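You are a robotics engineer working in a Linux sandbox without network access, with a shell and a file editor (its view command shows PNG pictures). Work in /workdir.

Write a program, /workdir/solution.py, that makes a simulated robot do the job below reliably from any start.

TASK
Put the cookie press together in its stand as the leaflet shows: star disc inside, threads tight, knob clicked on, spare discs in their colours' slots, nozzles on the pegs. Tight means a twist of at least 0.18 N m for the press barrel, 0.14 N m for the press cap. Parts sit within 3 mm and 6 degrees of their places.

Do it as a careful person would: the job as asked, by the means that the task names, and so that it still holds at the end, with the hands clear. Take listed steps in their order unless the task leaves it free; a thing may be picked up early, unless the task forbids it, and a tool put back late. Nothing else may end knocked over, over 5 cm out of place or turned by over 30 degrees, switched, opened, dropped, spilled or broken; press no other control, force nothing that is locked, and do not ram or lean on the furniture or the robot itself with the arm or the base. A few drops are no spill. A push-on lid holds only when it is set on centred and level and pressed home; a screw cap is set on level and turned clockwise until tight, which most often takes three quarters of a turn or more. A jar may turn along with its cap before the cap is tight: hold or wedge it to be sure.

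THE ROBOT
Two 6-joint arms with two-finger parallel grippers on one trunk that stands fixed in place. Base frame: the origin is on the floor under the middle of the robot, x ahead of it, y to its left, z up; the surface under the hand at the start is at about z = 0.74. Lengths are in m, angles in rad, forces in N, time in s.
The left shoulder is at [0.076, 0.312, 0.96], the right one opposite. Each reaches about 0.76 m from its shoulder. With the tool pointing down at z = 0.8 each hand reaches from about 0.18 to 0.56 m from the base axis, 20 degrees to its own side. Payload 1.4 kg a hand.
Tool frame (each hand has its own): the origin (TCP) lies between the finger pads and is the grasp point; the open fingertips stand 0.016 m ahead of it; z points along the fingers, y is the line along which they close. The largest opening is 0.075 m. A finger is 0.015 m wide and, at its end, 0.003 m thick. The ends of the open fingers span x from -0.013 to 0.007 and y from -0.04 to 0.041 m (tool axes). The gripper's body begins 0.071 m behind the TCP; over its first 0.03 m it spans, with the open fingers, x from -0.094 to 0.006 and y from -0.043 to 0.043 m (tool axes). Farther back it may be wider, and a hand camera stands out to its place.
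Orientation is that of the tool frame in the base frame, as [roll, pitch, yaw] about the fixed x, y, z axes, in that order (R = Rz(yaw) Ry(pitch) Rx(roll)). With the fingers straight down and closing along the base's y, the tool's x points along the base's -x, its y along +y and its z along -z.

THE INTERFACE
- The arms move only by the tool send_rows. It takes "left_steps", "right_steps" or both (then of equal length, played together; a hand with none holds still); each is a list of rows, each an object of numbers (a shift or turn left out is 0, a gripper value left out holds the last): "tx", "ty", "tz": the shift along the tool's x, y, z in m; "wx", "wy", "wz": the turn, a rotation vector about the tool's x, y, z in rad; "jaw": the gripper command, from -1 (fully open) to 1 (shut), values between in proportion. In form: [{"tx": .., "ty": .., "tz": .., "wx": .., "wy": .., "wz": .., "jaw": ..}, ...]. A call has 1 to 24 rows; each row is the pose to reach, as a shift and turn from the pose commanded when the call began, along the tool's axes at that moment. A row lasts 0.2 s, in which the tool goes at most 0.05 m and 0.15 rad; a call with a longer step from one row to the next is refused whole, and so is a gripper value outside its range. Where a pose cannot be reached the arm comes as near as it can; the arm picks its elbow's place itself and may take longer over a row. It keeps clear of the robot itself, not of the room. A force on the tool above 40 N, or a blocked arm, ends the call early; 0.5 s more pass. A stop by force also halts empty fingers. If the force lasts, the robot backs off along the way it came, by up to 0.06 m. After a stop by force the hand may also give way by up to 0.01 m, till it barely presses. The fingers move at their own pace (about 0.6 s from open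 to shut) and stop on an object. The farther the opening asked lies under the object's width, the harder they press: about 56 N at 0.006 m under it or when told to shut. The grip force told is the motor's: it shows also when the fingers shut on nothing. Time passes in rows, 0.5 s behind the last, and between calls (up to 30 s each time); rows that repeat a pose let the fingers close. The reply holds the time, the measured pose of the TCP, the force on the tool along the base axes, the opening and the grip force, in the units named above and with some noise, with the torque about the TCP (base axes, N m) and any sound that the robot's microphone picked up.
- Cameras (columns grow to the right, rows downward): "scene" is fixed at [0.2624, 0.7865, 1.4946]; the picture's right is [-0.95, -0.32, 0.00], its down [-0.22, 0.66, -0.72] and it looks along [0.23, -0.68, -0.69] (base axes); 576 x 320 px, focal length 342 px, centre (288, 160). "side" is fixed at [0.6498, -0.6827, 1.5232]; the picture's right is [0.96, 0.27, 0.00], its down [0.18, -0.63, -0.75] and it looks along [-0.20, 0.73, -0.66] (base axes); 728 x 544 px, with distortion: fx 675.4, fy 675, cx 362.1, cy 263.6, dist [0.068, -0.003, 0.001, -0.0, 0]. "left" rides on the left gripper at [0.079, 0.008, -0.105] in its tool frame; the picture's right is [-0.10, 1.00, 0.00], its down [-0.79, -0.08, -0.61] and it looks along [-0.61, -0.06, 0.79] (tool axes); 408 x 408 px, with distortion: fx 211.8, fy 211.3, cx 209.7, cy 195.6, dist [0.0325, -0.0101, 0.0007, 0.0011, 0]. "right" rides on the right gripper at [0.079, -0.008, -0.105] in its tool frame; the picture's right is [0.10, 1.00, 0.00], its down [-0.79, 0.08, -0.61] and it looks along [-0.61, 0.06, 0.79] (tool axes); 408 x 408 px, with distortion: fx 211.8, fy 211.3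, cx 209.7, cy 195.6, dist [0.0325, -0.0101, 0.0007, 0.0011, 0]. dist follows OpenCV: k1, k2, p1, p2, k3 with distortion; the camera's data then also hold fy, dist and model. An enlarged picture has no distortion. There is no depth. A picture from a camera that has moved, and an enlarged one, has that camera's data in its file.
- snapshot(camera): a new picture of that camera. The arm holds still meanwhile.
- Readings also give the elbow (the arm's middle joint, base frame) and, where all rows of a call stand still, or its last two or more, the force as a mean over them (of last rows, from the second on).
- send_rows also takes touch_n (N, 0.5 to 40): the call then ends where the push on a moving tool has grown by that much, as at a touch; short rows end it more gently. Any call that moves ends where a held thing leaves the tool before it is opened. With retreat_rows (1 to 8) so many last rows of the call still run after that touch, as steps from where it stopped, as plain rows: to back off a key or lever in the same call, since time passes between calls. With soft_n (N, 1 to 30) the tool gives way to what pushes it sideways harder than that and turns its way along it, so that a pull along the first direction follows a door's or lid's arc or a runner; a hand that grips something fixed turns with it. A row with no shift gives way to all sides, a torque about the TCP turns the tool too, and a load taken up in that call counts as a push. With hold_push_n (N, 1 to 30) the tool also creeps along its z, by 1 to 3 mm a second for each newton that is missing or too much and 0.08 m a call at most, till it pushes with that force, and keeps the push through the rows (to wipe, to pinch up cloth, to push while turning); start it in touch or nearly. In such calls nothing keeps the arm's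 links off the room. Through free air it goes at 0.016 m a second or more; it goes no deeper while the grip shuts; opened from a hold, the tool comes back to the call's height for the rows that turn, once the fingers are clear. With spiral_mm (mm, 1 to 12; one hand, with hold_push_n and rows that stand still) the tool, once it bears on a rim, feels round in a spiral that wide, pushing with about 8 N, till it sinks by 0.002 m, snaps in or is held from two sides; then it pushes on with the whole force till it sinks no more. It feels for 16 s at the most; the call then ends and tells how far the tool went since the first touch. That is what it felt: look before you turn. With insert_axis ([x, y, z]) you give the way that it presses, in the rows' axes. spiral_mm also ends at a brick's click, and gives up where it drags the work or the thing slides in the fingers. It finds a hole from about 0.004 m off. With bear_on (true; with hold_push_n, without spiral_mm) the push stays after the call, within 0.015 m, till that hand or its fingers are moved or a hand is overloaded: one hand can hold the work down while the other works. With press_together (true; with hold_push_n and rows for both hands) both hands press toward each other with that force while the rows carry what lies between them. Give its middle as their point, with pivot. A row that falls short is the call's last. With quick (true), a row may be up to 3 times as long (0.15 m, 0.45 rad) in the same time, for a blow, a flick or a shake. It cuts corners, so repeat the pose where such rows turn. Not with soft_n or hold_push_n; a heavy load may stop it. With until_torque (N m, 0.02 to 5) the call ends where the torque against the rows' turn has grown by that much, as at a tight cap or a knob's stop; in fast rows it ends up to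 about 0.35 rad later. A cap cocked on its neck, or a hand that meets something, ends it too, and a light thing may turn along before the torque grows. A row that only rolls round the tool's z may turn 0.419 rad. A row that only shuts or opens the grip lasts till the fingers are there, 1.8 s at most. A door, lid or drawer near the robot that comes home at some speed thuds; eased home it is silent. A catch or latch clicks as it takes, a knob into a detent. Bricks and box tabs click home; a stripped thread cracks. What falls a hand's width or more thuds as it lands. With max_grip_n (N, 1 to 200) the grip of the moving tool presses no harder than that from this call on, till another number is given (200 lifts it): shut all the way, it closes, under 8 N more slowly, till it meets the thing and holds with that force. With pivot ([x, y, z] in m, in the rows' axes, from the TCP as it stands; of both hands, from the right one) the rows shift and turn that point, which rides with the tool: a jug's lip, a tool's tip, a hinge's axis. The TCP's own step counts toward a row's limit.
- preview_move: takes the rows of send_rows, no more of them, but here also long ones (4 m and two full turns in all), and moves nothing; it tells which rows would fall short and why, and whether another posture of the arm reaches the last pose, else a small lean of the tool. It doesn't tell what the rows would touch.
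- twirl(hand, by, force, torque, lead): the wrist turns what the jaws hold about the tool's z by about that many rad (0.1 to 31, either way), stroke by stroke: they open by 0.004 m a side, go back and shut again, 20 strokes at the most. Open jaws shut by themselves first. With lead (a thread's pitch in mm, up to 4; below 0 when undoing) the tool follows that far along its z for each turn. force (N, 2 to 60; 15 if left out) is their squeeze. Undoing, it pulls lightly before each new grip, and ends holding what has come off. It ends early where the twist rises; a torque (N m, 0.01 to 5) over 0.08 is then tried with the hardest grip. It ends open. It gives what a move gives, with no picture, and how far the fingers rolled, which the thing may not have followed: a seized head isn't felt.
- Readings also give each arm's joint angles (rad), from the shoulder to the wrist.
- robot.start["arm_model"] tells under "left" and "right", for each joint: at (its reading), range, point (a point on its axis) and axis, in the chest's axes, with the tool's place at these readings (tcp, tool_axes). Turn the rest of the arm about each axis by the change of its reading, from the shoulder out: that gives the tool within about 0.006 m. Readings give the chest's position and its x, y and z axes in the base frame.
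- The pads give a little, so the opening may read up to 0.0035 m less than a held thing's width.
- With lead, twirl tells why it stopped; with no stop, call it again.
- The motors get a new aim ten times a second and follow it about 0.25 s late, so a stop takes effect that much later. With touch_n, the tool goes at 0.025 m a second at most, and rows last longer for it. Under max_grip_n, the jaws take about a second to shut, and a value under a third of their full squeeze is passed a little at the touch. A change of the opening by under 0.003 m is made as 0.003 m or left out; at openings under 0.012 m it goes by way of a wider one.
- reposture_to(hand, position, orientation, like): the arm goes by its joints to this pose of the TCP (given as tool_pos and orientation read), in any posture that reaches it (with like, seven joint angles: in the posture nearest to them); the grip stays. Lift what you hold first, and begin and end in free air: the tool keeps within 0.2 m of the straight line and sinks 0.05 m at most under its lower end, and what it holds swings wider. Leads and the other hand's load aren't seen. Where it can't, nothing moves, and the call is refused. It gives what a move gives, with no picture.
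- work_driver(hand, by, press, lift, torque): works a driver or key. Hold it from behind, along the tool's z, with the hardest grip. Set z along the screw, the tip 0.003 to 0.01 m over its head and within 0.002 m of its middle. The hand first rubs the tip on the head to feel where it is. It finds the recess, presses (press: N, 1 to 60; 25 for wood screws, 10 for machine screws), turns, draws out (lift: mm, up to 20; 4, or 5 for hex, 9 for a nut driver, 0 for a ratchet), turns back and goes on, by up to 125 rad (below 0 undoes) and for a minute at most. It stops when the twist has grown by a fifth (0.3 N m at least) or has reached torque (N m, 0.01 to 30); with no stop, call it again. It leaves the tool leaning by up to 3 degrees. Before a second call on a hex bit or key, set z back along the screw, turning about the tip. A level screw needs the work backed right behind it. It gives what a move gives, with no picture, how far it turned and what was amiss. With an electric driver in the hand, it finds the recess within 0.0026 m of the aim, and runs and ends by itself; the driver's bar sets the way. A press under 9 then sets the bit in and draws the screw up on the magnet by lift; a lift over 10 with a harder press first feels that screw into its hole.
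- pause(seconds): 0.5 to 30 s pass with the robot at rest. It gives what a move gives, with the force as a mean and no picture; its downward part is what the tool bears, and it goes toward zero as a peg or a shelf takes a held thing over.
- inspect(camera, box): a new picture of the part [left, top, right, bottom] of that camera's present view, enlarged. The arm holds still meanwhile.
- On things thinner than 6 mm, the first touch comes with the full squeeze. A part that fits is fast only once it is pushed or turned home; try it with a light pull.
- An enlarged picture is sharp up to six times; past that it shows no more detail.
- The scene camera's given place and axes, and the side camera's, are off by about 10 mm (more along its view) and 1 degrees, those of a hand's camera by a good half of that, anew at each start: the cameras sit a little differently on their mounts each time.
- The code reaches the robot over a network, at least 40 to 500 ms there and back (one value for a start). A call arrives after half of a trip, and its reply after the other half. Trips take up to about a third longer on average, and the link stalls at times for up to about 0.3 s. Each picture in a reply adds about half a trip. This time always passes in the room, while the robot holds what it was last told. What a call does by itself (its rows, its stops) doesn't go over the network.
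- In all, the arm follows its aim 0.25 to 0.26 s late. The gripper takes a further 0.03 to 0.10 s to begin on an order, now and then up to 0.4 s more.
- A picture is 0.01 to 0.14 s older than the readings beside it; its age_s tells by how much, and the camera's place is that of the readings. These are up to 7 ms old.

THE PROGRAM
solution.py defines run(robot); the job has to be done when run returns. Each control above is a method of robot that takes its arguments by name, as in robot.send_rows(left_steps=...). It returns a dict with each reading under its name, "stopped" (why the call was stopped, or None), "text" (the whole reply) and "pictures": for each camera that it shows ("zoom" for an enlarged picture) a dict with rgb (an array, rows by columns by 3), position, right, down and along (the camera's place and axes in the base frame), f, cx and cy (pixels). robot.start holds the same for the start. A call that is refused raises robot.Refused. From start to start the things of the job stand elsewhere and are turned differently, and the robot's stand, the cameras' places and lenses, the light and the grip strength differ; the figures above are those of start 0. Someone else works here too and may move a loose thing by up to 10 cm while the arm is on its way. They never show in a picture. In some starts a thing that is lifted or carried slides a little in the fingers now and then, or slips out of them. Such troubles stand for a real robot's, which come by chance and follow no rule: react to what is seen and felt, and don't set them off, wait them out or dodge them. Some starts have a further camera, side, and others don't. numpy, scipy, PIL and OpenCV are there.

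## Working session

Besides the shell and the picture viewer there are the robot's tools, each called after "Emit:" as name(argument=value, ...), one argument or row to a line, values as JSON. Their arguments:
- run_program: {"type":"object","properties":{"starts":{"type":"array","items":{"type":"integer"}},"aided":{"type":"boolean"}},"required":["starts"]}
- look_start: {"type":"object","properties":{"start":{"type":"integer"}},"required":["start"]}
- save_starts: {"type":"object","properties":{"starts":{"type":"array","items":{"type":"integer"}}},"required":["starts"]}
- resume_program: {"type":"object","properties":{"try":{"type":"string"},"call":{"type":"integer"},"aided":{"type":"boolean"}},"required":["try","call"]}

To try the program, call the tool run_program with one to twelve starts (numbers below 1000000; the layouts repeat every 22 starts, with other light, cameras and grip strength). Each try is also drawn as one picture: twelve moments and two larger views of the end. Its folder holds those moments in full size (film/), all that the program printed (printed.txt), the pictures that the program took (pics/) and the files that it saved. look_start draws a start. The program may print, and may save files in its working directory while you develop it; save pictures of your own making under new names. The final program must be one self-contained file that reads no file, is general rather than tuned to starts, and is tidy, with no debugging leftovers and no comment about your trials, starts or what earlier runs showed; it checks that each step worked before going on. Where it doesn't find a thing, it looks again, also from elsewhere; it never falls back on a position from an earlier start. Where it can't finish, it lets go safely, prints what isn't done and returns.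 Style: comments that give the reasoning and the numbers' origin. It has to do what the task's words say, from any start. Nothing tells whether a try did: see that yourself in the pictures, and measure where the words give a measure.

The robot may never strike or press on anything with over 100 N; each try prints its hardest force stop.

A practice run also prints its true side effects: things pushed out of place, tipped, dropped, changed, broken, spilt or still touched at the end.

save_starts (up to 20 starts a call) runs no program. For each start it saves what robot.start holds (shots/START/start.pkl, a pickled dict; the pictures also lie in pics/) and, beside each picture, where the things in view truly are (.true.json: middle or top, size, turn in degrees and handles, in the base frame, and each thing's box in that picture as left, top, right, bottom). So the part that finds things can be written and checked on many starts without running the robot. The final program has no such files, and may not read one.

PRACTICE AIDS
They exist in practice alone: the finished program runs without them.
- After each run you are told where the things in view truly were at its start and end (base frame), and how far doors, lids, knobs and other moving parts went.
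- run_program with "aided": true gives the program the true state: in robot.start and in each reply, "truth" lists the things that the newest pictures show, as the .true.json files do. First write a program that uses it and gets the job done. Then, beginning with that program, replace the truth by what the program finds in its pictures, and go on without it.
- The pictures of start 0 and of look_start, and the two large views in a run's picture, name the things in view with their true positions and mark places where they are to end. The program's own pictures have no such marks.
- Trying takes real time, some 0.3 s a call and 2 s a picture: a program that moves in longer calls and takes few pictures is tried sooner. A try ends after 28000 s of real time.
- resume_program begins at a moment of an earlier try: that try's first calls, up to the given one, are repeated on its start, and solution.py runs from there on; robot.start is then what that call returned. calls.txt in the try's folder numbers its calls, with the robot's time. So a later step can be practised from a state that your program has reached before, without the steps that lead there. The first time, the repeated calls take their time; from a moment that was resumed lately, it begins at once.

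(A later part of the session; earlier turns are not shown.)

```bash
cd /workdir; cat src/00_head.py src/10_shapes.py src/15_parts.py
```

```text
"""Put the cookie press together in its stand, in the order of the leaflet."""
import itertools
from dataclasses import dataclass
from functools import cached_property

import cv2
import numpy as np
from scipy.optimize import least_squares
from scipy.sparse.csgraph import dijkstra
from scipy.spatial import ConvexHull
from scipy.spatial.transform import Rotation

MM = 1e-3
DEG = np.pi / 180
TABLE = 0.74  # height of the table top, from the robot's description
UP = np.array([0.0, 0.0, 1.0])


class Setback(Exception):
    """A step did not work out; it may be worth another go."""


# --------------------------------------------------------------------------
# Poses. All are 4x4 matrices, and all helpers also take stacks of them.
# --------------------------------------------------------------------------

def unit(v):
    return v / np.maximum(np.linalg.norm(v, axis=-1, keepdims=True), 1e-12)


def dot(a, b):
    return np.einsum("...i,...i", a, b)


def shift(x=0.0, y=0.0, z=0.0):
    pose = np.tile(np.eye(4), np.broadcast(x, y, z).shape + (1, 1))
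    pose[..., 0, 3], pose[..., 1, 3], pose[..., 2, 3] = x, y, z
    return pose


def plane_turn(i, j, angle):
    pose = np.tile(np.eye(4), np.shape(angle) + (1, 1))
    pose[..., i, i] = pose[..., j, j] = np.cos(angle)
    pose[..., j, i] = np.sin(angle)
    pose[..., i, j] = -np.sin(angle)
    return pose


def rx(angle):
    return plane_turn(1, 2, angle)


def ry(angle):
    return plane_turn(2, 0, angle)


def rz(angle):
    return plane_turn(0, 1, angle)


def inverse(pose):
    return np.linalg.inv(pose)


def rotate(pose, vectors):
    return vectors @ np.swapaxes(pose[..., :3, :3], -1, -2)


def carry(pose, points):
    """Points given in a pose's frame, in the frame that the pose is in."""
    points = np.asarray(points, float)
    origin = pose[..., :3, 3] if points.ndim == 1 else pose[..., None, :3, 3]
    return rotate(pose, points) + origin


def nudge(pose, step):
    """The pose shifted by step[:3] and turned about its origin by step[3:]."""
    step = np.asarray(step, float)
    turn = Rotation.from_rotvec(step[..., 3:]).as_matrix()
    moved = np.broadcast_to(pose, np.broadcast_shapes(pose.shape, turn.shape[:-2] + (4, 4))).copy()
    moved[..., :3, :3] = turn @ pose[..., :3, :3]
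    moved[..., :3, 3] += step[..., :3]
    return moved


def step_between(start, end):
    """The step that nudges one pose onto another."""
    turn = Rotation.from_matrix(end[..., :3, :3] @ np.swapaxes(start[..., :3, :3], -1, -2))
    return np.concatenate([end[..., :3, 3] - start[..., :3, 3], turn.as_rotvec()], axis=-1)


def about(pivot):
    """Matrix from a step that turns about a pivot to the same step about the origin."""
    matrix = np.eye(6)
    matrix[:3, 3:] = np.cross(np.eye(3), pivot)
    return matrix


def swing(a, b):
    """Rotation vector of the shortest turn from direction a to direction b."""
    axis = np.cross(a, b)
    return unit(axis) * np.arctan2(np.linalg.norm(axis, axis=-1), dot(a, b))[..., None]


def angle_between(a, b):
    return np.arccos(np.clip(dot(unit(a), unit(b)), -1, 1))


def heading(pose):
    return np.arctan2(pose[..., 1, 0], pose[..., 0, 0])


def spread(across, height, tilt, spin):
    """Standard deviations of a pose, from millimetres and degrees."""
    return np.array([across * MM, across * MM, height * MM, tilt * DEG, tilt * DEG, spin * DEG])


# --------------------------------------------------------------------------
# Shapes: edges to match in pictures, convex solids that hide and obstruct.
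# The builders take millimetres and degrees.
# --------------------------------------------------------------------------

class Solid:
    """A convex body; one can see through it along a bore about its z axis."""

    def __init__(self, corners, bore=0.0):
        hull = ConvexHull(np.asarray(corners, float) * MM)
        self.corners = hull.points[hull.vertices]
        self.faces = hull.points[hull.simplices]
        self.planes = np.unique(hull.equations.round(6), axis=0)
        self.middle = (self.corners.min(0) + self.corners.max(0)) / 2
        self.radius = np.linalg.norm(self.corners - self.middle, axis=1).max()
        self.bore = bore * MM

    def distance(self, points):
        """Signed distance; off a corner it errs on the near, safe side."""
        return (self.planes[:, :3] @ points.T + self.planes[:, 3:]).max(0)

    def hides(self, eye, points):
        # Shrunk by 0.6 mm, so that a body does not hide its own rounded edges.
        outside = self.planes[:, :3] @ eye + self.planes[:, 3] + 0.6 * MM
        rate = (points - eye) @ self.planes[:, :3].T + 1e-12
        enter = np.where(rate < 0, -outside / rate, 0).max(1).clip(0, 1)
        leave = np.where(rate > 0, -outside / rate, 1).min(1).clip(0, 1)
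        hidden = enter < leave
        if self.bore:
            off_axis = [np.hypot(*(eye + (points - eye) * t[:, None]).T[:2]) for t in (enter, leave)]
            hidden &= np.maximum(*off_axis) > self.bore + 0.6 * MM
        return hidden

    def skin(self, pitch):
        """Points all over the surface, about a pitch apart."""
        points = []
        for a, b, c in self.faces:
            n = int(2 * max(map(np.linalg.norm, (a - b, b - c, c - a))) / pitch) + 1
            i, j = np.triu_indices(n + 1)
            points.append(a + np.outer(i / n, b - a) + np.outer(1 - j / n, c - a))
        points = np.vstack(points)
        # In each cell keep the point on the most faces, so the edges survive.
        faces = (np.abs(points @ self.planes[:, :3].T + self.planes[:, 3]) < 1e-5).sum(1)
        points = points[np.argsort(-faces, kind="stable")]
        _, first = np.unique((points / pitch).round(), axis=0, return_index=True)
        return np.unique(np.vstack([self.corners, points[first]]).round(6), axis=0)


def polygon(radius, sides, x=0.0, y=0.0):
    angles = np.arange(sides) * 2 * np.pi / sides
    return np.c_[x + radius * np.cos(angles), y + radius * np.sin(angles)]


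def rectangle(length, width, x=0.0, y=0.0):
    return np.array([(-1, -1), (1, -1), (1, 1), (-1, 1)]) * (length / 2, width / 2) + (x, y)


def prism(outline, low, high, bore=0.0):
    return Solid([(*corner, z) for corner in outline for z in (low, high)], bore)


def turned(profile, bore=0.0, x=0.0, y=0.0):
    """A solid of revolution from (radius, height) pairs."""
    return Solid([(*corner, z) for r, z in profile for corner in polygon(r, 16, x, y)], bore)


def edge_rows(points, along, face_a, face_b, fillet=0.0):
    """Rows of: the fillet's centre, the edge's direction, both normals, fillet."""
    points, along, face_a, face_b = np.broadcast_arrays(points, along, face_a, face_b)
    centres = points - fillet * (face_a + face_b) / (1 + dot(face_a, face_b))[:, None]
    return np.c_[centres * MM, along, face_a, face_b, np.full(len(points), fillet * MM)]


def level_edges(points, outward, z, faces, fillet):
    """`faces` are the slopes of the two normals: 0 is outward, 90 is up."""
    outward = np.c_[outward, np.zeros(len(points))]
    a, b = (outward * np.cos(slope * DEG) + UP * np.sin(slope * DEG) for slope in faces)
    return edge_rows(np.c_[points, np.full(len(points), z)], np.cross(UP, outward), a, b, fillet)


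def strew(a, b, pitch):
    a, b = np.asarray(a, float), np.asarray(b, float)
    count = max(1, round(np.linalg.norm(b - a) / pitch))
    return a + np.outer((np.arange(count) + 0.7) / (count + 0.4), b - a)


def rim(outline, z, faces, fillet=0.0, pitch=5.0):
    rows = []
    for a, b in zip(outline, np.roll(outline, -1, axis=0)):
        points = strew(a, b, pitch)
        outward = np.tile(unit(b - a)[::-1] * (1, -1), (len(points), 1))
        rows.append(level_edges(points, outward, z, faces, fillet))
    return np.vstack(rows)


def circle(radius, z, faces, fillet=0.0, count=36, x=0.0, y=0.0):
    return level_edges(polygon(radius, count, x, y), polygon(1, count), z, faces, fillet)


def uprights(outline, low, high, fillet=0.0, pitch=5.0):
    outward = np.c_[unit(np.roll(outline, -1, axis=0) - outline)[:, ::-1] * (1, -1), np.zeros(len(outline))]
    return np.vstack([
        edge_rows(strew((*corner, low), (*corner, high), pitch), UP, outward[i - 1], outward[i], fillet)
        for i, corner in enumerate(outline)])


def flank(low, high, pitch=3.5, x=0.0, y=0.0):
    """A cone between two (radius, height) pairs; its outline depends on the eye."""
    points = strew(low, high, pitch)
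    normal = unit(np.subtract(high, low))[::-1] * (1, -1)
    return np.c_[points * MM, np.tile([*normal, x * MM, y * MM], (len(points), 1))]


TOP, BOTTOM, FOOT = (0, 90), (-90, 0), (0, 0)  # the faces that meet in an edge
ON_TOP, UNDERNEATH = (90, 90), (-90, -90)


class Shape:
    def __init__(self, solids, edges=(), flanks=()):
        self.solids = solids
        self.edges = np.vstack([np.zeros((0, 13)), *edges])
        self.flanks = np.vstack([np.zeros((0, 6)), *flanks])
        self.corners = np.vstack([solid.corners for solid in solids])
        self.middle = (self.corners.min(0) + self.corners.max(0)) / 2
        self.radius = np.linalg.norm(self.corners - self.middle, axis=1).max()

    @cached_property
    def skin(self):
        return np.vstack([solid.skin(np.clip(solid.radius / 3.5, 5 * MM, 25 * MM)) for solid in self.solids])

    def outline(self, eye):
        """Points and directions of the edges that are turned toward an eye."""
        centre, along, a, b, fillet = np.split(self.edges, [3, 6, 9, 12], axis=1)
        sight = unit(eye - centre)
        sees_a, sees_b = dot(a, sight) > 0.03, dot(b, sight) > 0.03
        grazing = unit(np.cross(along, sight))
        grazing *= np.sign(dot(grazing, a + b))[:, None]
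        both = sees_a & sees_b
        points = centre + fillet * np.where(both[:, None], unit(a + b), grazing)
        # A well rounded edge shows only where it is the silhouette.
        shown = (sees_a | sees_b) & ~(both & (fillet[:, 0] > 2 * MM))
        points, directions = [points[shown]], [along[shown]]

        r, z, out, up, x, y = self.flanks.T
        cosine = (out * r - up * (eye[2] - z)) / (out * np.hypot(eye[0] - x, eye[1] - y) + 1e-9)
        for side in (-1, 1):
            angle = np.arctan2(eye[1] - y, eye[0] - x) + side * np.arccos(cosine.clip(-1, 1))
            cos, sin = np.cos(angle), np.sin(angle)
            points.append(np.c_[x + r * cos, y + r * sin, z][np.abs(cosine) < 1])
            directions.append(np.c_[-up * cos, -up * sin, out][np.abs(cosine) < 1])
        return np.vstack(points), np.vstack(directions)


@dataclass(eq=False)
class Thing:
    name: str
    shape: Shape
    pose: np.ndarray

    def at(self, pose):
        return Thing(self.name, self.shape, pose)

    @property
    def middle(self):
        return carry(self.pose, self.shape.middle)

    @property
    def axis(self):
        return self.pose[:3, 2]

    @property
    def corners(self):
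        return carry(self.pose, self.shape.corners)

    def hides(self, eye, points):
        back = inverse(self.pose)
        eye, points = carry(back, eye), carry(back, points)
        rays = unit(points - eye)
        hidden = np.zeros(len(points), bool)
        for solid in self.shape.solids:
            to_middle = solid.middle - eye
            near = to_middle @ to_middle - (rays @ to_middle).clip(0) ** 2 < solid.radius ** 2
            if near.any():
                hidden[near] |= solid.hides(eye, points[near])
        return hidden

    def distance(self, points, limit):
        """Signed distance of points from the thing, cut off at a limit."""
        result = np.full(len(points), limit)
        offset = points - self.middle
        close = np.flatnonzero(dot(offset, offset) < (self.shape.radius + limit) ** 2)
        local = carry(inverse(self.pose), points[close])
        for solid in self.shape.solids if len(close) else ():
            inside = ((local > solid.corners.min(0) - limit) & (local < solid.corners.max(0) + limit)).all(1)
            if inside.any():
                result[close[inside]] = np.minimum(result[close[inside]], solid.distance(local[inside]))
        return result


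def room_about(shape, poses, obstacles, limit=0.03):
    """Distance from the table and the obstacles for each pose of a shape."""
    room = (carry(poses, shape.corners)[..., 2].min(1) - TABLE).clip(None, limit)
    middles = carry(poses, shape.middle)
    for thing in obstacles:
        close = thing.distance(middles, shape.radius + limit) < shape.radius + limit
        if close.any():
            points = carry(poses[close], shape.skin)
            distances = thing.distance(points.reshape(-1, 3), limit).reshape(len(points), -1)
            room[close] = np.minimum(room[close], distances.min(1))
    return room


# --------------------------------------------------------------------------
# The things of the job, measured in enlarged pictures. A part's z axis points
# up when it is assembled, and its origin is at the middle of its lower end.
# --------------------------------------------------------------------------

DECK = 18.0  # top of the stand's plate
PEGS = [(-60, -24), (-105, -24), (-85, 26)]
SLOT_X, SLOT_YS = 88.0, (33, 0, -33)


def stand_shape():
    plate, wall = rectangle(260, 110), polygon(41.1, 6)
    solids = [prism(plate, 0, DECK), prism(wall, DECK - 2, 26, bore=33)]
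    # An edge in a shaded corner shows half a millimetre up the wall.
    edges = [rim(plate, DECK - 0.4, TOP, 1.2, 10), rim(rectangle(259, 109), -0.4, FOOT, pitch=20),
             rim(wall, 26, TOP), rim(wall, DECK + 0.5, FOOT, pitch=10),
             rim(polygon(36.5, 6), 26, (180, 90)), rim(polygon(34.2, 6), DECK + 0.5, (180, 180), pitch=10)]
    flanks = []
    for y in SLOT_YS:
        holder = rectangle(55.1, 10.2, SLOT_X, y)
        solids.append(prism(holder, DECK - 2, 32))
        edges += [rim(holder, 32, TOP, pitch=6), rim(holder, DECK + 0.5, FOOT, pitch=6), uprights(holder, DECK, 32)]
    for x, y in PEGS:
        profile = [(8.3, DECK), (8.3, 27.3), (5.5, 30.5)]
        solids.append(turned(profile, x=x, y=y))
        edges += [circle(5.5, 30.5, (40, 90), count=12, x=x, y=y), circle(8.3, DECK, FOOT, count=14, x=x, y=y)]
        flanks += [flank(low, high, 3, x, y) for low, high in zip(profile, profile[1:])]
    return Shape(solids, edges, flanks)


def board_shape(slotted):
    """A drying board; the slotted one has three disc holders and a trivet."""
    slab = rectangle(210, 210)
    solids, edges = [prism(slab, 0, 10)], [rim(slab, 10, TOP, 1, 10), rim(slab, 0.5, FOOT, pitch=20)]
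    for y in (-20, 20, 60) if slotted else ():
        holder = rectangle(55.1, 10.2, 55, y)
        solids.append(prism(holder, 8, 24))
        edges += [rim(holder, 24, TOP, pitch=10), rim(holder, 10, FOOT, pitch=10)]
    return Shape(solids + slotted * [turned([(18, 8), (18, 19.5)], x=58, y=-70)], edges)


def leaflet_shape():
    """A card on a prop, leaning back 30 degrees from the middle of its lower edge."""
    outline = np.array([(55, 210, 95), (0, 210, 0), (0, -210, 0), (55, -210, 95)])
    front = unit(np.array([-95, 0, 55]))
    return Shape([Solid([(x, y, z) for x, z in ((0, 0), (153, 265), (193, 0)) for y in (-210, 210)])],
                 [edge_rows(strew(a, b, np.linalg.norm(b - a) / 25), unit(b - a), front, front)
                  for a, b in zip(outline, outline[1:])])


STAND, LEAFLET = stand_shape(), leaflet_shape()
PLAIN_BOARD, SLOTTED_BOARD = board_shape(False), board_shape(True)
HEXAGON = polygon(33.5, 6)
RING = Shape([prism(HEXAGON, 3, 20, bore=26.6), prism(HEXAGON, 0, 4, bore=19.3)],
             [rim(HEXAGON, 20, TOP, 0.5), rim(HEXAGON, 0, BOTTOM, 0.5), uprights(HEXAGON, 0, 20, 2.1),
              circle(26.6, 20, ON_TOP), circle(19.3, 3.5, ON_TOP, count=24), circle(19.3, 0, UNDERNEATH)])
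DISC = Shape([turned([(23.5, 0), (23.5, 2)])],
             [circle(23.5, 2, TOP, 0.4, count=48), circle(23.5, 0, BOTTOM, 0.4, count=48)])
NOZZLE = Shape([turned([(12.5, 0), (12.5, 14), (4.5, 42)])],
               [circle(12.5, 0, BOTTOM, count=24), circle(12.5, 14, (0, 16), 3, count=24),
                circle(3.2, 42, ON_TOP, count=8), circle(9.8, 0.5, UNDERNEATH, count=18)],
               [flank((12.5, 0), (12.5, 14)), flank((12.5, 14), (4.5, 42))])
BARREL = Shape([turned([(24, 0), (24, 85)], bore=21)],
               [circle(r, end - up * chamfer, (up * a, up * b)) for end, up in ((0, -1), (85, 1))
                for r, chamfer, a, b in ((24, 1, 0, 45), (23, 0, 45, 90), (22, 0, 90, 90), (21, 1, 135, 135))],
               [flank((24, 3), (24, 82), 4)])
PLUNGER = Shape([turned([(18.5, 0), (20.5, 2), (20.5, 12)]), turned([(4.5, 10), (4.5, 110), (2.8, 112.5)])],
                [circle(20.4, 12, TOP, 0.5), circle(20.5, 2, (-45, 0)), circle(18.5, 0, (-90, -45), count=18),
                 circle(2.9, 112.5, (35, 90), count=8), circle(4.5, 110, (0, 35), count=10)],
                [flank((20.5, 2), (20.5, 12)), flank((4.5, 12), (4.5, 110))])
CAP = Shape([turned([(29, 0), (29, 15), (27, 17)])],
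            [circle(27, 17, (45, 90)), circle(28.7, 15.3, (0, 45)), circle(28.7, 0, BOTTOM),
             circle(5.25, 17, ON_TOP, count=16), circle(26, 0, UNDERNEATH)],
            [flank((28.7, 0), (28.7, 15.3))])
KNOB = Shape([turned([(11, 8), (19, 13), (19, 22.5), (18, 25), (15.5, 26)]), turned([(11, 0), (11, 10)])],
             [circle(19, 26, TOP, 3.5), circle(19, 13, (-58, 0), 2.1), circle(11, 0, BOTTOM, count=20),
              circle(6.3, 0, UNDERNEATH, count=10)],
             [flank((19, 14), (19, 22.5)), flank((11, 0), (11, 8))])
```

```bash
cd /workdir; cat src/20_vision.py
```

```text
# --------------------------------------------------------------------------
# Matching shapes to pictures. The metal parts mirror the wood, so their
# colours say little; their edges, with their directions, say a lot.
# --------------------------------------------------------------------------

DIRECTIONS = 12  # edge directions told apart in the coarse search


class View:
    """An enlarged (so undistorted) picture, with the camera's pose."""

    def __init__(self, picture, pose, blockers=()):
        self.rgb = np.ascontiguousarray(picture["rgb"], np.uint8)
        self.focal = picture["f"]
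        self.centre = np.array([picture["cx"], picture["cy"]]) - 0.5  # to array indices
        self.size = np.array(self.rgb.shape[1::-1])
        self.pose = pose
        self.blockers = list(blockers)  # the robot's links at that moment

    @property
    def eye(self):
        return self.pose[:3, 3]

    @cached_property
    def tones(self):
        """Log colours: a step in them is a contrast, whatever the light."""
        return np.log(cv2.GaussianBlur(self.rgb.astype(np.float32), (0, 0), 0.8) + 25)

    @cached_property
    def slopes(self):
        """Gradient of the channel that changes most, and the grain's share of it."""
        tones = cv2.GaussianBlur(self.tones, (0, 0), 0.7)
        gx, gy = (cv2.Sobel(tones, -1, *order) / 8 for order in ((1, 0), (0, 1)))
        best = (gx ** 2 + gy ** 2).argmax(2)[..., None]
        gx, gy = (np.take_along_axis(g, best, 2)[..., 0] for g in (gx, gy))
        return gx, gy, max(float(np.median(np.hypot(gx, gy))), 0.003)

    @cached_property
    def edge_distances(self):
        """For each direction, the distance in pixels to the next such edge."""
        gx, gy, grain = self.slopes
        scaled = [(g / grain * 100).clip(-30000, 30000).astype(np.int16) for g in (gx, gy)]
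        edges = cv2.Canny(*scaled, 250, 450, L2gradient=True) > 0
        sector = np.arctan2(gx, -gy) / np.pi * DIRECTIONS
        maps = []
        for k in range(DIRECTIONS):
            off = np.abs((sector - k + DIRECTIONS / 2) % DIRECTIONS - DIRECTIONS / 2)
            maps.append(cv2.distanceTransform(np.uint8(~(edges & (off < 1.2))), cv2.DIST_L2, 3))
        return np.minimum(maps, 200)

    def project(self, points):
        local = (points - self.eye) @ self.pose[:3, :3]
        return local[..., :2] / np.maximum(local[..., 2:], 1e-3) * self.focal + self.centre

    def ray(self, pixels):
        flat = (np.asarray(pixels, float) - self.centre) / self.focal
        return rotate(self.pose, np.concatenate([flat, np.ones_like(flat[..., :1])], axis=-1))

    def drop(self, pixels, height):
        """Where the rays through pixels reach a height."""
        ray = self.ray(pixels)
        return self.eye + ray * (height - self.eye[2]) / np.minimum(ray[..., 2:], -1e-3)

    def frames(self, points, border=3):
        pixels = self.project(points)
        return ((pixels > border) & (pixels < self.size - 1 - border)).all(-1)

    def shows(self, points, things=()):
        shown = self.frames(points)
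        for thing in (*things, *self.blockers):
            if shown.any():
                shown[shown] = ~thing.hides(self.eye, points[shown])
        return shown

    def scale(self, point):
        """Pixels per metre at a point."""
        return self.focal / max((point - self.eye) @ self.pose[:3, 2], 0.02)

    def sample(self, pixels):
        pixels = pixels.astype(np.float32)
        return cv2.remap(self.tones, pixels[..., 0], pixels[..., 1], cv2.INTER_LINEAR,
                         borderMode=cv2.BORDER_REPLICATE)

    def colours(self, points):
        return np.exp(self.sample(self.project(points)[None])[0]) - 25

    def nearness(self, pixels, sectors, reach):
        """1 on an edge of the right direction, falling to 0 at `reach` pixels."""
        x = (pixels[..., 0] + 0.5).astype(np.int32).clip(0, self.size[0] - 1)
        y = (pixels[..., 1] + 0.5).astype(np.int32).clip(0, self.size[1] - 1)
        return (1 - (self.edge_distances[sectors, y, x] / np.float32(reach)) ** 2).clip(0)


def stitch(tiles):
    """One view from overlapping ones of the same camera pose, their exposures evened out."""
    focal = tiles[0].focal
    centre = np.max([view.centre * focal / view.focal for view in tiles], axis=0) - 8
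    extent = np.max([(view.size - view.centre) * focal / view.focal for view in tiles], axis=0) - 8
    size = (centre + extent).astype(int)
    total, weights = np.zeros((*size[::-1], 3), np.float32), np.full((*size[::-1], 1), 1e-9, np.float32)
    gains = []
    for view in tiles:
        warp = np.c_[np.eye(2), -view.centre] * focal / view.focal + np.c_[np.zeros((2, 2)), centre]
        rgb = cv2.warpAffine(np.float32(view.rgb), warp, size, borderMode=cv2.BORDER_REPLICATE)
        weight = cv2.warpAffine(np.float32(np.outer(*map(np.bartlett, view.size[::-1]))), warp, size)[..., None]
        shared = ((weight > 1e-3) & (weights > 1e-3))[..., 0]
        gains.append(np.median((total[shared] / weights[shared] + 1) / (rgb[shared] + 1), 0) if gains else np.ones(3))
        total += rgb * weight * np.float32(gains[-1])
        weights += weight
    rgb = (total / weights / np.median(gains, axis=0)).clip(0, 255)
    picture = {"rgb": rgb, "f": focal, "cx": centre[0] + 0.5, "cy": centre[1] + 0.5}
    return View(picture, tiles[0].pose, tiles[0].blockers)


class Trace:
    """The visible edges of a thing in one view, and how they move with it."""

    def __init__(self, view, thing, others=()):
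        points, along = thing.shape.outline(carry(inverse(thing.pose), view.eye))
        points, along = carry(thing.pose, points), rotate(thing.pose, along)
        shown = view.shows(points, [thing, *others])
        points, along = points[shown], along[shown]
        self.view, self.count, self.points = view, len(points), points
        self.share = shown.mean() if len(shown) else 0.0
        self.scale = view.scale(thing.middle)
        self.pixels = view.project(points)
        self.along = unit(view.project(points + 1e-5 * along) - self.pixels)
        self.across = self.along[:, ::-1] * (1, -1)
        angles = np.arctan2(self.along[:, 1], self.along[:, 0])
        self.sectors = np.round(angles / np.pi * DIRECTIONS).astype(int) % DIRECTIONS
        moves = [*np.eye(3), *(np.cross(axis, points - thing.middle) for axis in np.eye(3))]
        self.rates = np.stack([(view.project(points + 1e-6 * move) - self.pixels) * 1e6 for move in moves], -1)

    def offsets(self, reach):
        """Pixels across each edge to the likeliest step in the picture, or NaN."""
        steps = np.arange(-np.ceil(reach) - 1.5, np.ceil(reach) + 1.6, 0.5)
        line = self.pixels[:, None] + self.across[:, None] * steps[:, None]
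        before, on, after = (self.view.sample(line + k * self.along[:, None]) for k in (-1.5, 0, 1.5))
        tones = (before + on + after) / 3
        slope = np.linalg.norm(tones[:, 3:] - tones[:, :-3], axis=2) / 1.5
        sideways = np.linalg.norm((after - before)[:, 1:-2] + (after - before)[:, 2:-1], axis=2) / 6
        steps = steps[2:-3] + 0.25
        left, peak, right = slope[:, :-2], slope[:, 1:-1], slope[:, 2:]
        is_edge = (peak > left) & (peak >= right) & (peak > 3 * self.view.slopes[2])
        is_edge &= sideways[:, 1:-1] < 0.6 * peak
        merit = is_edge * np.minimum(peak, 0.1) ** 0.5 * np.exp(-1.4 * (steps / reach) ** 2)
        rows, best = np.arange(self.count), merit.argmax(1)
        left, peak, right = left[rows, best], peak[rows, best], right[rows, best]
        found = steps[best] + 0.25 * (left - right) / np.minimum(left - 2 * peak + right, -1e-9)
        return np.where(merit[rows, best] > 0, found, np.nan)


@dataclass
class Match:
    thing: Thing
    score: float  # share of the visible edge points that lie on an edge
    count: int  # visible edge points
    information: np.ndarray  # inverse covariance of a step about the middle


def displaced(thing, step):
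    """The thing shifted, and turned about its middle."""
    middle = shift(*thing.shape.middle)
    return thing.at(nudge(thing.pose @ middle, step) @ inverse(middle))


def traces_of(views, thing, others):
    return [trace for trace in (Trace(view, thing, others) for view in views) if trace.count >= 6]


def rough_step(traces, freedom, rounds):
    """Shrinking random search for the step that lays the edges on the picture's."""
    random = np.random.default_rng(0)
    rates = [(trace.rates @ freedom).astype(np.float32) for trace in traces]
    sway = [np.sqrt((rate ** 2).sum((1, 2)).mean()) for rate in rates]  # pixels
    best, cover = np.zeros((1, freedom.shape[1])), np.eye(freedom.shape[1]) * 1.3
    for k in range(rounds):
        steps = best[random.integers(len(best), size=1200)] + random.normal(size=(1200, len(cover))) @ cover
        steps = np.vstack([best, steps]).astype(np.float32)
        merit = 0
        for trace, rate, pixels in zip(traces, rates, sway):
            moved = trace.pixels.astype(np.float32) + np.tensordot(steps, rate, (1, 2))
            merit = merit + trace.view.nearness(moved, trace.sectors, max(2.5, pixels * 0.6 ** (k + 1))).sum(1)
        merit = merit / sum(trace.count for trace in traces) - 0.004 * dot(steps, steps)
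        best = steps[np.argsort(-merit)[:30]]
        cover = 0.6 * np.linalg.cholesky(np.cov(best.T) + 1e-4 * np.eye(len(cover))).T
    return best[:5].mean(0)


def match(views, thing, freedom, others=(), search=True):
    """Fit a thing's pose to pictures.

    `freedom` holds the standard deviations of the pose, or in its columns the
    steps, one standard deviation long, by which the thing may be off.
    """
    freedom = np.diag(freedom) if np.ndim(freedom) == 1 else freedom
    step = np.zeros(freedom.shape[1])
    nothing = Match(thing, 0.0, 0, np.zeros((6, 6)))
    if search:
        traces = traces_of(views, thing, others)
        if not traces:
            return nothing
        step = rough_step(traces, freedom, 6).astype(float)
    for reach in (6, 4, 2.5, 2):
        traces = traces_of(views, displaced(thing, freedom @ step), others)
        if not traces:
            return nothing
        # The shapes are good to about 0.25 mm, edges are found to 0.6 pixels.
        blur = [np.hypot(0.6, 0.25 * MM * trace.scale) for trace in traces]
        offsets = np.concatenate([t.offsets(reach * max(1, b)) / b for t, b in zip(traces, blur)])
        rates = np.vstack([np.einsum("ni,nij->nj", t.across, t.rates) / b for t, b in zip(traces, blur)])
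        found = np.isfinite(offsets)
        offsets, rates, start = offsets[found], rates[found], step
        lever = rates @ freedom
        for width in reach * np.array([0.8, 0.6, 0.45, 0.45, 0.45]):
            misfit = offsets - lever @ (step - start)
            # Neighbours along an edge err together, so four count as one.
            weight = 0.25 / (1 + (misfit / width) ** 2) ** 2
            normal = lever.T * weight @ lever + np.eye(len(step))
            step = step + np.linalg.solve(normal, lever.T @ (weight * misfit) - step)
    score = np.exp(-0.25 * misfit ** 2).sum() / len(found)
    return Match(displaced(thing, freedom @ step), score, len(found), rates.T * weight @ rates)
```

```bash
cd /workdir; cat src/30_arm.py src/35_kinds.py
```

```text
# --------------------------------------------------------------------------
# The arms.
# --------------------------------------------------------------------------

JOINTS = [0, 1, 3, 4, 5, 6]  # the readings hold a dummy third joint
# Link lengths as in robot.start["arm_model"], with the arm stretched ahead.
SHOULDER, UPPER_ARM, FOREARM, WRIST = 0.02, 0.264, (0.245, 0.06), 0.0741
FLANGE = shift(0.1662, 0, -0.044) @ ry(np.pi / 2)
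STIFFNESS = np.array([80.0, 80, 80, 10, 10, 10])  # N m/rad: force read per lag
# How far friction keeps each moving joint behind its aim: as a rule, and at most.
FRICTION = np.array([0.11, 0.62, 0.45, 0.27, 0.2, 0.2]) * DEG
MOST_FRICTION = np.array([0.45, 1.2, 1.1, 0.9, 0.7, 0.7]) * DEG
FLEX = 0.4 * MM  # m/N by which a pressing hand is read lower than it is
OPEN = 0.075
PADS = np.array([0, 0, 10 * MM])  # where the fingers touch a part, in the tool's frame


def finger_shape(side):
    """A finger about its pad: a 12 mm tip that widens backward and thickens."""
    sections = [(16, -7, 0, 2.5), (-12, -34, 0, 7), (-40, -62, 1, 19), (-54, -96, 2, 27), (-78, -96, 2, 30)]
    rings = [[(x, side * y, z) for x in (6.5, back) for y in (inner, outer)]
             for z, back, inner, outer in sections]
    return Shape([Solid(a + b) for a, b in zip(rings, rings[1:])])


def finger_outline(width):
    """Both fingers' silhouette as the hand's own camera sees it."""
    corners = np.array([(6, 24, -50), (6, 6.5, -12), (6, 2, 16), (6, 0, 16), (-6, 0, 16), (-45, 1, -24)])
    rows = []
    for side in (-1, 1):
        line = (corners + (0, width / MM / 2, 0)) * (1, side, 1)
        for a, b, count in zip(line, line[1:], (10, 14, 4, 8, 16)):
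            points = strew(a, b, np.linalg.norm(b - a) / count)
            rows.append(edge_rows(points, unit(b - a), np.eye(3)[0], np.eye(3)[0]))
    return Shape([prism(rectangle(1, 1), 0, 1)], rows)


FINGERS = {side: finger_shape(side) for side in (-1, 1)}
PALM = Shape([prism(rectangle(102, 92, -45), -96, -68), turned([(31, -205), (31, -96)], x=-44),
              prism(rectangle(24, 36, -85), -115, -96),
              prism(rectangle(90, 26, 30), -127, -114),  # the camera's stalk
              Solid([(85 + x, y, -115 + z) for x, z in polygon(21, 8) for y in (-23, 23)])])
WRIST_MOTOR = Shape([turned([(34, 30), (34, 100)], x=74), prism(rectangle(80, 76, 5), -36, 75)])
FOREARM_TUBE = Shape([Solid([(x, y, z + dz) for x, z in ((-30, 0), (60, 60), (245, 60))
                             for y, dz in polygon(38, 8)])])
UPPER_TUBE = Shape([turned([(45, 0), (45, 300)])])


def hand_at(tool, width):
    return [*(Thing("finger", FINGERS[side], tool @ shift(y=side * width / 2)) for side in (-1, 1)),
            Thing("palm", PALM, tool)]


class Kinematics:
    """Where a hand truly is, given its joint readings.

    The readings are off by a shift and turn of the arm's foot, an offset in
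    each joint and the links' sag; the camera sits a little off on its mount.
    `errors` holds all these; they are fitted to sightings of the stand.
    """

    DOUBT = np.r_[spread(15, 15, 0.5, 0.5), np.array([1.5, 2, 2, 4, 4, 5]) * DEG,
                  np.full(4, 0.6 * DEG), spread(0.4, 0.4, 0.5, 0.5)]

    def __init__(self, model, chest):
        self.mount = np.eye(4)  # the camera in the tool's frame
        self.foot = shift(*model["point"][0][:2]) @ shift(*chest)
        self.sense = np.sign(model["axis"][0][2])  # the arms mirror each other
        self.limits = np.array(model["range"])[JOINTS]
        self.set_errors(np.zeros(len(self.DOUBT)))

    def set_errors(self, errors):
        self.errors = errors
        self.skew = nudge(np.eye(4), errors[16:])
        self.trim(np.eye(4))

    def trim(self, correction):
        """Correct what the model leaves unexplained, for postures near the present one."""
        self.base = correction @ nudge(self.foot, self.errors[:6]) @ inverse(self.foot)

    def chain(self, q):
        """Frames of the upper arm, forearm, wrist and tool, as they are read."""
        q = np.moveaxis(q, -1, 0)
        upper = self.foot @ rz(self.sense * q[0]) @ shift(SHOULDER) @ ry(q[1])
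        fore = upper @ shift(z=UPPER_ARM) @ ry(q[2] - np.pi / 2)
        wrist = fore @ shift(FOREARM[0], 0, FOREARM[1]) @ ry(q[3])
        tool = wrist @ shift(WRIST) @ rz(self.sense * (np.pi / 2 - q[4])) @ rx(self.sense * q[5]) @ FLANGE
        return upper, fore, wrist, tool

    def unchain(self, tool):
        """The readings, elbow up, at which the tool is read at a pose, or NaN."""
        hand = inverse(self.foot) @ tool @ inverse(FLANGE)
        x, y, z = np.moveaxis(hand[..., :3, 3], -1, 0)
        slew = np.arctan2(y, x)
        hand = rz(-slew) @ hand
        pitch = np.arctan2(-hand[..., 2, 0], hand[..., 0, 0])
        out, up = np.hypot(x, y) - SHOULDER - WRIST * np.cos(pitch), z + WRIST * np.sin(pitch)
        forearm = np.hypot(*FOREARM)
        cosine = (out ** 2 + up ** 2 - UPPER_ARM ** 2 - forearm ** 2) / (2 * UPPER_ARM * forearm)
        bend = np.arccos(np.where(np.abs(cosine) < 1, cosine, np.nan))
        shoulder = np.arctan2(out, up) - np.arctan2(forearm * np.sin(bend), UPPER_ARM + forearm * np.cos(bend))
        elbow = bend + np.arctan2(FOREARM[1], FOREARM[0])
        return np.stack([self.sense * slew, shoulder, elbow, pitch - shoulder - elbow + np.pi / 2,
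                         np.pi / 2 - self.sense * np.arcsin(hand[..., 1, 0].clip(-1, 1)),
                         self.sense * np.arctan2(-hand[..., 1, 2], hand[..., 1, 1])], axis=-1)

    def joint_errors(self, q):
        """Offsets, and sag in proportion to the weight's lever about each joint."""
        fore = q[..., 1] + q[..., 2] - np.pi / 2
        pitch = fore + q[..., 3]
        hand = np.cos(pitch) * (0.6 + 0.4 * np.sin(q[..., 4]))
        elbow = 0.78 * np.cos(fore - 0.24) + 0.22 * hand
        shoulder = np.sin(q[..., 1]) + 0.7 * elbow
        sideways = np.sin(pitch) * np.cos(q[..., 4])
        levers = np.stack([0 * hand, shoulder - 1, elbow - 0.8, hand - 0.4, sideways, 0 * hand], axis=-1)
        return self.errors[6:12] + levers * np.r_[0, self.errors[12:16], 0]

    def links(self, q):
        return [self.base @ frame for frame in self.chain(q + self.joint_errors(q))]

    def tool(self, q):
        return self.links(q)[-1]

    def camera(self, q):
        return self.tool(q) @ self.skew @ self.mount

    def solve(self, tool):
        """The readings at which the tool truly has a pose, or NaN."""
        true = q = self.unchain(inverse(self.base) @ tool)
        for _ in range(3):
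            q = true - self.joint_errors(q)
        return q

    def slack(self, q):
        """Angle left to the nearest joint limit or to a stretched elbow."""
        room = np.minimum(q - self.limits[:, 0], self.limits[:, 1] - q).min(-1)
        # The elbow is straight at 0.24 rad; the wrist locks at its fifth joint's ends.
        room = np.minimum(room, np.minimum(q[..., 2] - 0.5, 1.3 - np.abs(q[..., 4] - np.pi / 2)))
        return np.nan_to_num(room, nan=-1.0)

    def jacobian(self, q, point=(0, 0, 0), as_read=False):
        postures = q + np.vstack([np.zeros(6), 1e-5 * np.eye(6)])
        poses = (self.chain(postures)[-1] if as_read else self.tool(postures)) @ shift(*point)
        return step_between(poses[0], poses[1:]).T * 1e5


def leading(path):
    """The aims that take the joints along a path, against their friction."""
    return path[1:] + (np.diff(path, axis=0) / (0.07 * DEG)).clip(-1, 1) * FRICTION


def camera_pose(picture):
    pose = shift(*picture["position"])
    pose[:3, :3] = Rotation.from_matrix(np.c_[picture["right"], picture["down"], picture["along"]]).as_matrix()
    return pose


class Arm:
    """One arm: its readings, its moves and its camera."""

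    def __init__(self, robot, side, readings):
        self.robot, self.side, self.readings = robot, side, readings
        self.picture = robot.start["pictures"][side]
        self.model = Kinematics(robot.start["arm_model"][side], readings["chest position"])
        self.given_mount = inverse(self.model.chain(self.q)[-1]) @ camera_pose(self.picture)
        self.model.mount = self.given_mount
        self.home = self.q
        self.aim = self.q  # the joint angles last commanded
        self.aim_known = False
        self.lag = np.zeros(6)  # where each joint stands within its friction's slack
        self.held = None  # a Thing, its pose in the tool's frame

    def reading(self, name):
        return np.array(self.readings[f"{self.side}_{name}"], float)

    def call(self, control, **arguments):
        reply = getattr(self.robot, control)(**arguments)
        self.readings.update(reply)
        return reply

    @property
    def q(self):
        """Joint angles; the tool's position is read more finely than they are."""
        coarse = self.reading("joint angles")[JOINTS]
        rates = self.model.jacobian(coarse, as_read=True)[:3]
        miss = self.reading("tool_pos") - self.model.chain(coarse)[-1][:3, 3]
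        return coarse + rates.T @ np.linalg.solve(rates @ rates.T + 0.03 * np.eye(3), miss)

    @property
    def tool(self):
        return self.model.tool(self.q)

    @property
    def width(self):
        return float(self.reading("gripper_width"))

    @property
    def load(self):
        """The held part, in the base frame."""
        return self.held.at(self.tool @ self.held.pose)

    def body(self, q=None, width=None):
        """The arm's links as things, the fingers first."""
        upper, fore, wrist, tool = self.model.links(self.q if q is None else q)
        return [*hand_at(tool, self.width if width is None else width), Thing("wrist", WRIST_MOTOR, wrist),
                Thing("forearm", FOREARM_TUBE, fore), Thing("upper arm", UPPER_TUBE, upper)]

    def clearance(self, postures, width, obstacles, held=None):
        """Room about the arm in each posture, beyond what its shapes may be off by."""
        _, fore, wrist, tool = self.model.links(postures)
        groups = [(tool, FINGERS[side], shift(y=side * width / 2), 0) for side in (-1, 1)]
        groups += [(tool, PALM, np.eye(4), 3 * MM), (wrist, WRIST_MOTOR, np.eye(4), 8 * MM),
                   (fore, FOREARM_TUBE, np.eye(4), 8 * MM)]
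        groups += [(tool, held.shape, held.pose, 0)] if held else []
        return np.min([room_about(shape, frames @ pose, obstacles) - allowance
                       for frames, shape, pose, allowance in groups], axis=0)

    def send(self, aims, width=None, **options):
        """Command one set of joint angles per row. Returns the last reply."""
        for first in range(0, len(aims), 24):
            batch = np.array(aims[first:first + 24])
            poses = inverse(self.model.chain(self.aim)[-1]) @ self.model.chain(batch)[-1]
            rows = [dict(zip(("tx", "ty", "tz", "wx", "wy", "wz"), step))
                    for step in step_between(np.eye(4), poses).tolist()]
            if width is not None:
                for row in rows:
                    row["jaw"] = float(np.clip(1 - 2 * width / OPEN, -1, 1))
            reply = self.call("send_rows", **{f"{self.side}_steps": rows}, **options)
            for aim in batch:
                self.aim, self.lag = aim, (self.lag + aim - self.aim).clip(-FRICTION, FRICTION)
            if reply["stopped"] or "out of reach" in reply["text"]:
                self.aim, self.aim_known = self.q, False
                raise Setback(f"the {self.side} arm was stopped: {reply['stopped'] or 'out of reach'}")
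        return reply

    def pin_aim(self):
        """Rows count from the commanded pose, so after a stop set it outright."""
        if not self.aim_known:
            aim = self.q
            pose = self.model.chain(aim)[-1]
            self.call("reposture_to", hand=self.side, position=pose[:3, 3].tolist(),
                      orientation=Rotation.from_matrix(pose[:3, :3]).as_euler("xyz").tolist(),
                      like=np.insert(aim, 2, 0).tolist())
            self.aim, self.aim_known, self.lag = aim, True, np.zeros(6)

    def paced(self, corners, stride):
        """Rows along a joint path, none longer than `stride` (or 3 rad per metre of it)."""
        fine = np.vstack([corners[:1], *(np.linspace(a, b, 21)[1:] for a, b in zip(corners, corners[1:]))])
        tools = self.model.chain(fine)[-1]
        steps = step_between(tools[:-1], tools[1:])
        lengths = np.max([np.linalg.norm(steps[:, :3], axis=1), np.linalg.norm(steps[:, 3:], axis=1) / 3,
                          np.abs(np.diff(fine, axis=0)).max(1) / 4], axis=0)
        run = np.r_[0, np.cumsum(lengths + 1e-9)]
        # The soft arm swings after a sudden stop, so the last rows get shorter.
        strides = [min(stride, 4 * MM)]
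        while sum(strides) < run[-1]:
            strides.insert(0, min(stride, 2.5 * strides[0]))
        marks = np.cumsum(strides) * run[-1] / sum(strides)
        return np.stack([np.interp(marks, run, joint) for joint in fine.T], axis=1)

    def follow(self, corners, stride, width=None):
        """Run along a joint path through free air."""
        self.pin_aim()
        self.send(self.paced(np.vstack([self.aim, leading(corners)]), stride), width)

    def joint_rates(self):
        """How the joints' aims change with a commanded shift."""
        return np.linalg.inv(self.model.jacobian(self.aim, as_read=True))[:, :3]

    def send_shifts(self, shifts, **options):
        """Command shifts from the present aim, and no turn.

        Commands are resolved to about half a degree, so that any turn jolts
        the joints by millimetres; a plain shift is good to half a millimetre.
        """
        aims = self.model.unchain(shift(*np.transpose(shifts)) @ self.model.chain(self.aim)[-1])
        if np.isnan(aims).any():
            raise Setback(f"the {self.side} arm is stretched out")
        return self.send(aims, **options)

    def glide(self, offset, point, stride=8 * MM, **options):
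        """Move a point of the hand along a straight line."""
        self.pin_aim()
        rates, joint_rates = self.model.jacobian(self.q, point)[:3], self.joint_rates()
        count = int(1.5 * np.linalg.norm(offset) / stride) + 1
        line = np.outer(1 - (1 - np.arange(1, count + 1) / count) ** 1.5, offset)
        shifts = line.copy()
        for _ in range(60):  # grow the commands till they have taken up the friction's slack
            lag = self.lag + shifts @ joint_rates.T
            shifts += 0.5 * (line - (lag - lag.clip(-FRICTION, FRICTION)) @ rates.T)
        return self.send_shifts(line + 0.8 * (shifts - line), **options)  # better short than past

    def miss(self, goal, point):
        """The way from a point of the hand to where it is at a goal pose."""
        return carry(goal, point) - carry(self.tool, point)

    def held_back(self, point):
        """How far something other than the joints' friction keeps a point from its aim."""
        lead = self.aim - self.q
        return self.model.jacobian(self.q, point)[:3] @ (lead - lead.clip(-MOST_FRICTION, MOST_FRICTION))

    def creep(self, goal, point, way, stride=3 * MM, across=1.5 * MM):
        """Bring a point of the hand to a goal along a line, unless it meets something.

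        The friction varies too much to be foreseen, so this goes in short
        steps, each of which mends the last. Returns the distance left.
        """
        nearest, idle = np.inf, 0
        while idle < 6:
            miss, held_back = self.miss(goal, point), self.held_back(point)
            left = miss @ way
            aside = miss - left * way
            off = np.linalg.norm(aside)
            distance = np.hypot(max(left, 0), off)
            nearest, idle = (distance, 0) if distance < nearest - 0.6 * MM else (nearest, idle + 1)
            note("  creep", round(left / MM, 1), aside / MM, held_back / MM)
            if held_back @ way > (3 * MM if idle else 9 * MM) or left < 1 * MM and off < across:
                break
            ahead = min(max(left, 0), max(left / 2, 3 * MM), stride * np.clip(1.5 - off / stride, 0, 1))
            self.glide((ahead + held_back @ way) * way + 0.7 * unit(aside) * max(off - across / 4, 0) - held_back, point)
        return self.miss(goal, point) @ way

    def strain(self, q, push, point):
        """How far ahead to aim the joints, which are springs, to press a point down."""
        return self.model.jacobian(q, point)[2] * -push / STIFFNESS

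    def relax(self):
        """Aim where the arm is, so that it does not spring when the fingers open."""
        self.aim_known = False
        self.pin_aim()

    def grip(self, squeeze):
        self.send([self.aim], 0.0, max_grip_n=squeeze)
        self.send([self.aim] * 2)

    def release(self, opening):
        self.send([self.aim], opening, max_grip_n=200)
        self.held = None

    def look(self, points=None, margin=0.0, box=None, others=()):
        """An enlarged picture about some points, or of a box of pixels."""
        whole = View(self.picture, self.model.camera(self.q))
        if box is None:
            pixels = whole.project(points).clip(0, whole.size)
            half = np.ptp(pixels, axis=0).max() / 2 + margin * whole.scale(points.mean(0))
            half = np.clip(half, whole.size[0] / 10, whole.size[0] / 2.2)
            middle = ((pixels.min(0) + pixels.max(0)) / 2).clip(half, whole.size - half)
            box = np.r_[middle - half, middle + half].clip(0, whole.size[0])
        picture = self.robot.inspect(camera=self.side, box=[float(edge) for edge in box])["pictures"]["zoom"]
        # The picture's pose is the freshest and finest reading of the arm.
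        pose = camera_pose(picture) @ inverse(self.given_mount)
        self.readings[f"{self.side}_tool_pos"] = pose[:3, 3]
        self.readings[f"{self.side}_joint angles"] = np.insert(self.model.unchain(pose), 2, 0)
        return View(picture, self.model.camera(self.q), [*self.body()[:2], self.palm_front(), *others])

    def panorama(self, others):
        """The half of the picture that the fingers leave free, from eight enlarged tiles."""
        size = len(self.picture["rgb"])
        tile = 0.28 * size
        tiles = [self.look(box=(x, y, x + tile, y + tile), others=others)
                 for y in (0, 0.85 * tile) for x in np.linspace(0, 0.999 * size - tile, 4)]
        return stitch(tiles)

    def palm_front(self):
        return Thing("palm", Shape(PALM.solids[:2]), self.tool)


# --------------------------------------------------------------------------
# What is known of each kind of part: how it may lie and how it may be held.
# --------------------------------------------------------------------------

PLAY = 11 * MM  # how much wider than a part the fingers open


@dataclass(eq=False)
class Grip:
    tool: np.ndarray  # in the part's frame
    width: float
    cost: float = 0.0

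    @property
    def opening(self):
        return min(self.width + PLAY, OPEN)


def side_grips(width, height, depth, cost=0.0, leans=(-180, 180)):
    """Grips across the axis; the pads touch `depth` ahead of the TCP, the tips are at 16."""
    return [Grip(shift(z=height * MM) @ ry(np.pi - lean * DEG) @ shift(z=-depth * MM), width * MM, cost)
            for lean in np.arange(*leans, 7.5)]


def end_grip(length, depth, cost=0.0):
    """A grip along the axis, which lies `depth` ahead of the TCP."""
    return Grip(shift(z=length * MM / 2) @ rx(np.pi / 2) @ shift(z=-depth * MM), length * MM, cost)


def upended(thing):
    return thing.at(thing.pose @ shift(*thing.shape.middle) @ rx(np.pi) @ shift(*-thing.shape.middle))


def resting(shape, tilt):
    """The pose of a tilted shape that lies on z = 0 with its middle over the origin."""
    pose = ry(tilt * DEG) @ rz(np.pi / 2) @ shift(*-shape.middle)
    return shift(z=-carry(pose, shape.corners)[:, 2].min()) @ pose


@dataclass(eq=False)
class Kind:
    shape: Shape
    colour: str
    rests: tuple  # tilts at which it comes to rest: the usual ones, then the others
    steady: tuple  # tilts at which it may be set down on the table
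    squeeze: float  # N
    grips: list
    sides: int = 36
    reversible: bool = False

    @cached_property
    def turns(self):
        """The turns that leave the part as it is."""
        spins = Thing("spins", self.shape, rz(np.arange(self.sides) * 2 * np.pi / self.sides))
        return np.vstack([spins.pose, upended(spins).pose]) if self.reversible else spins.pose

    def offset(self, part, goal):
        """The shortest step, about its middle, that lays a part on a goal."""
        goals = goal.pose @ self.turns
        turns = swing(part.axis, goals[:, :3, 2]) if self.sides > 6 else step_between(part.pose, goals)[:, 3:]
        return np.r_[goal.middle - part.middle, turns[dot(turns, turns).argmin()]]


def disc_kind(colour):
    grips = [end_grip(2, 23), *side_grips(47, 1, 11.5, 0.1, (-90, 90)), *side_grips(47, 1, 15, 0.6, (0, 1))]
    return Kind(DISC, colour, ((0,), (25, 90)), (), 20, grips, reversible=True)


NOZZLES = ["first nozzle", "second nozzle", "third nozzle"]
# The big ones come first, since they hide the others. The push fits need a hard squeeze.
KINDS = {
    "barrel": Kind(BARREL, "steel", ((90,), (0,)), (0, 90), 30, side_grips(48, 62, 3) + side_grips(48, 42, 6, 0.1)),
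    "plunger": Kind(PLUNGER, "steel", ((0,), (99,)), (0, 99), 50, side_grips(9, 100, 7) + side_grips(9, 55, 10)),
    "ring": Kind(RING, "steel", ((0, 180), (90,)), (0,), 25,
                 side_grips(58, 19, 10, 0, (-90, 90)) + side_grips(58, 7, 10, 0, (90, 270)), sides=6),
    "cap": Kind(CAP, "steel", ((0, 180), (18, 90, 162)), (0,), 25,
                side_grips(58, 12, 9, 0, (-90, 90)) + side_grips(58, 5, 9, 0, (90, 270))),
    "red disc": disc_kind("red"), "green disc": disc_kind("green"), "blue disc": disc_kind("blue"),
    "star disc": disc_kind("yellow"),
    "knob": Kind(KNOB, "black", ((0, 180), (58, 90)), (0,), 45, side_grips(38, 18, 5) + side_grips(38, 16, 11, 0.3)),
    **dict.fromkeys(NOZZLES, Kind(NOZZLE, "steel", ((0,), (106,)), (0, 106), 15,
                                  [*side_grips(25, 13, 10), *side_grips(25, 12, 14, 0.5), end_grip(42, 12, 1.5)])),
}
```

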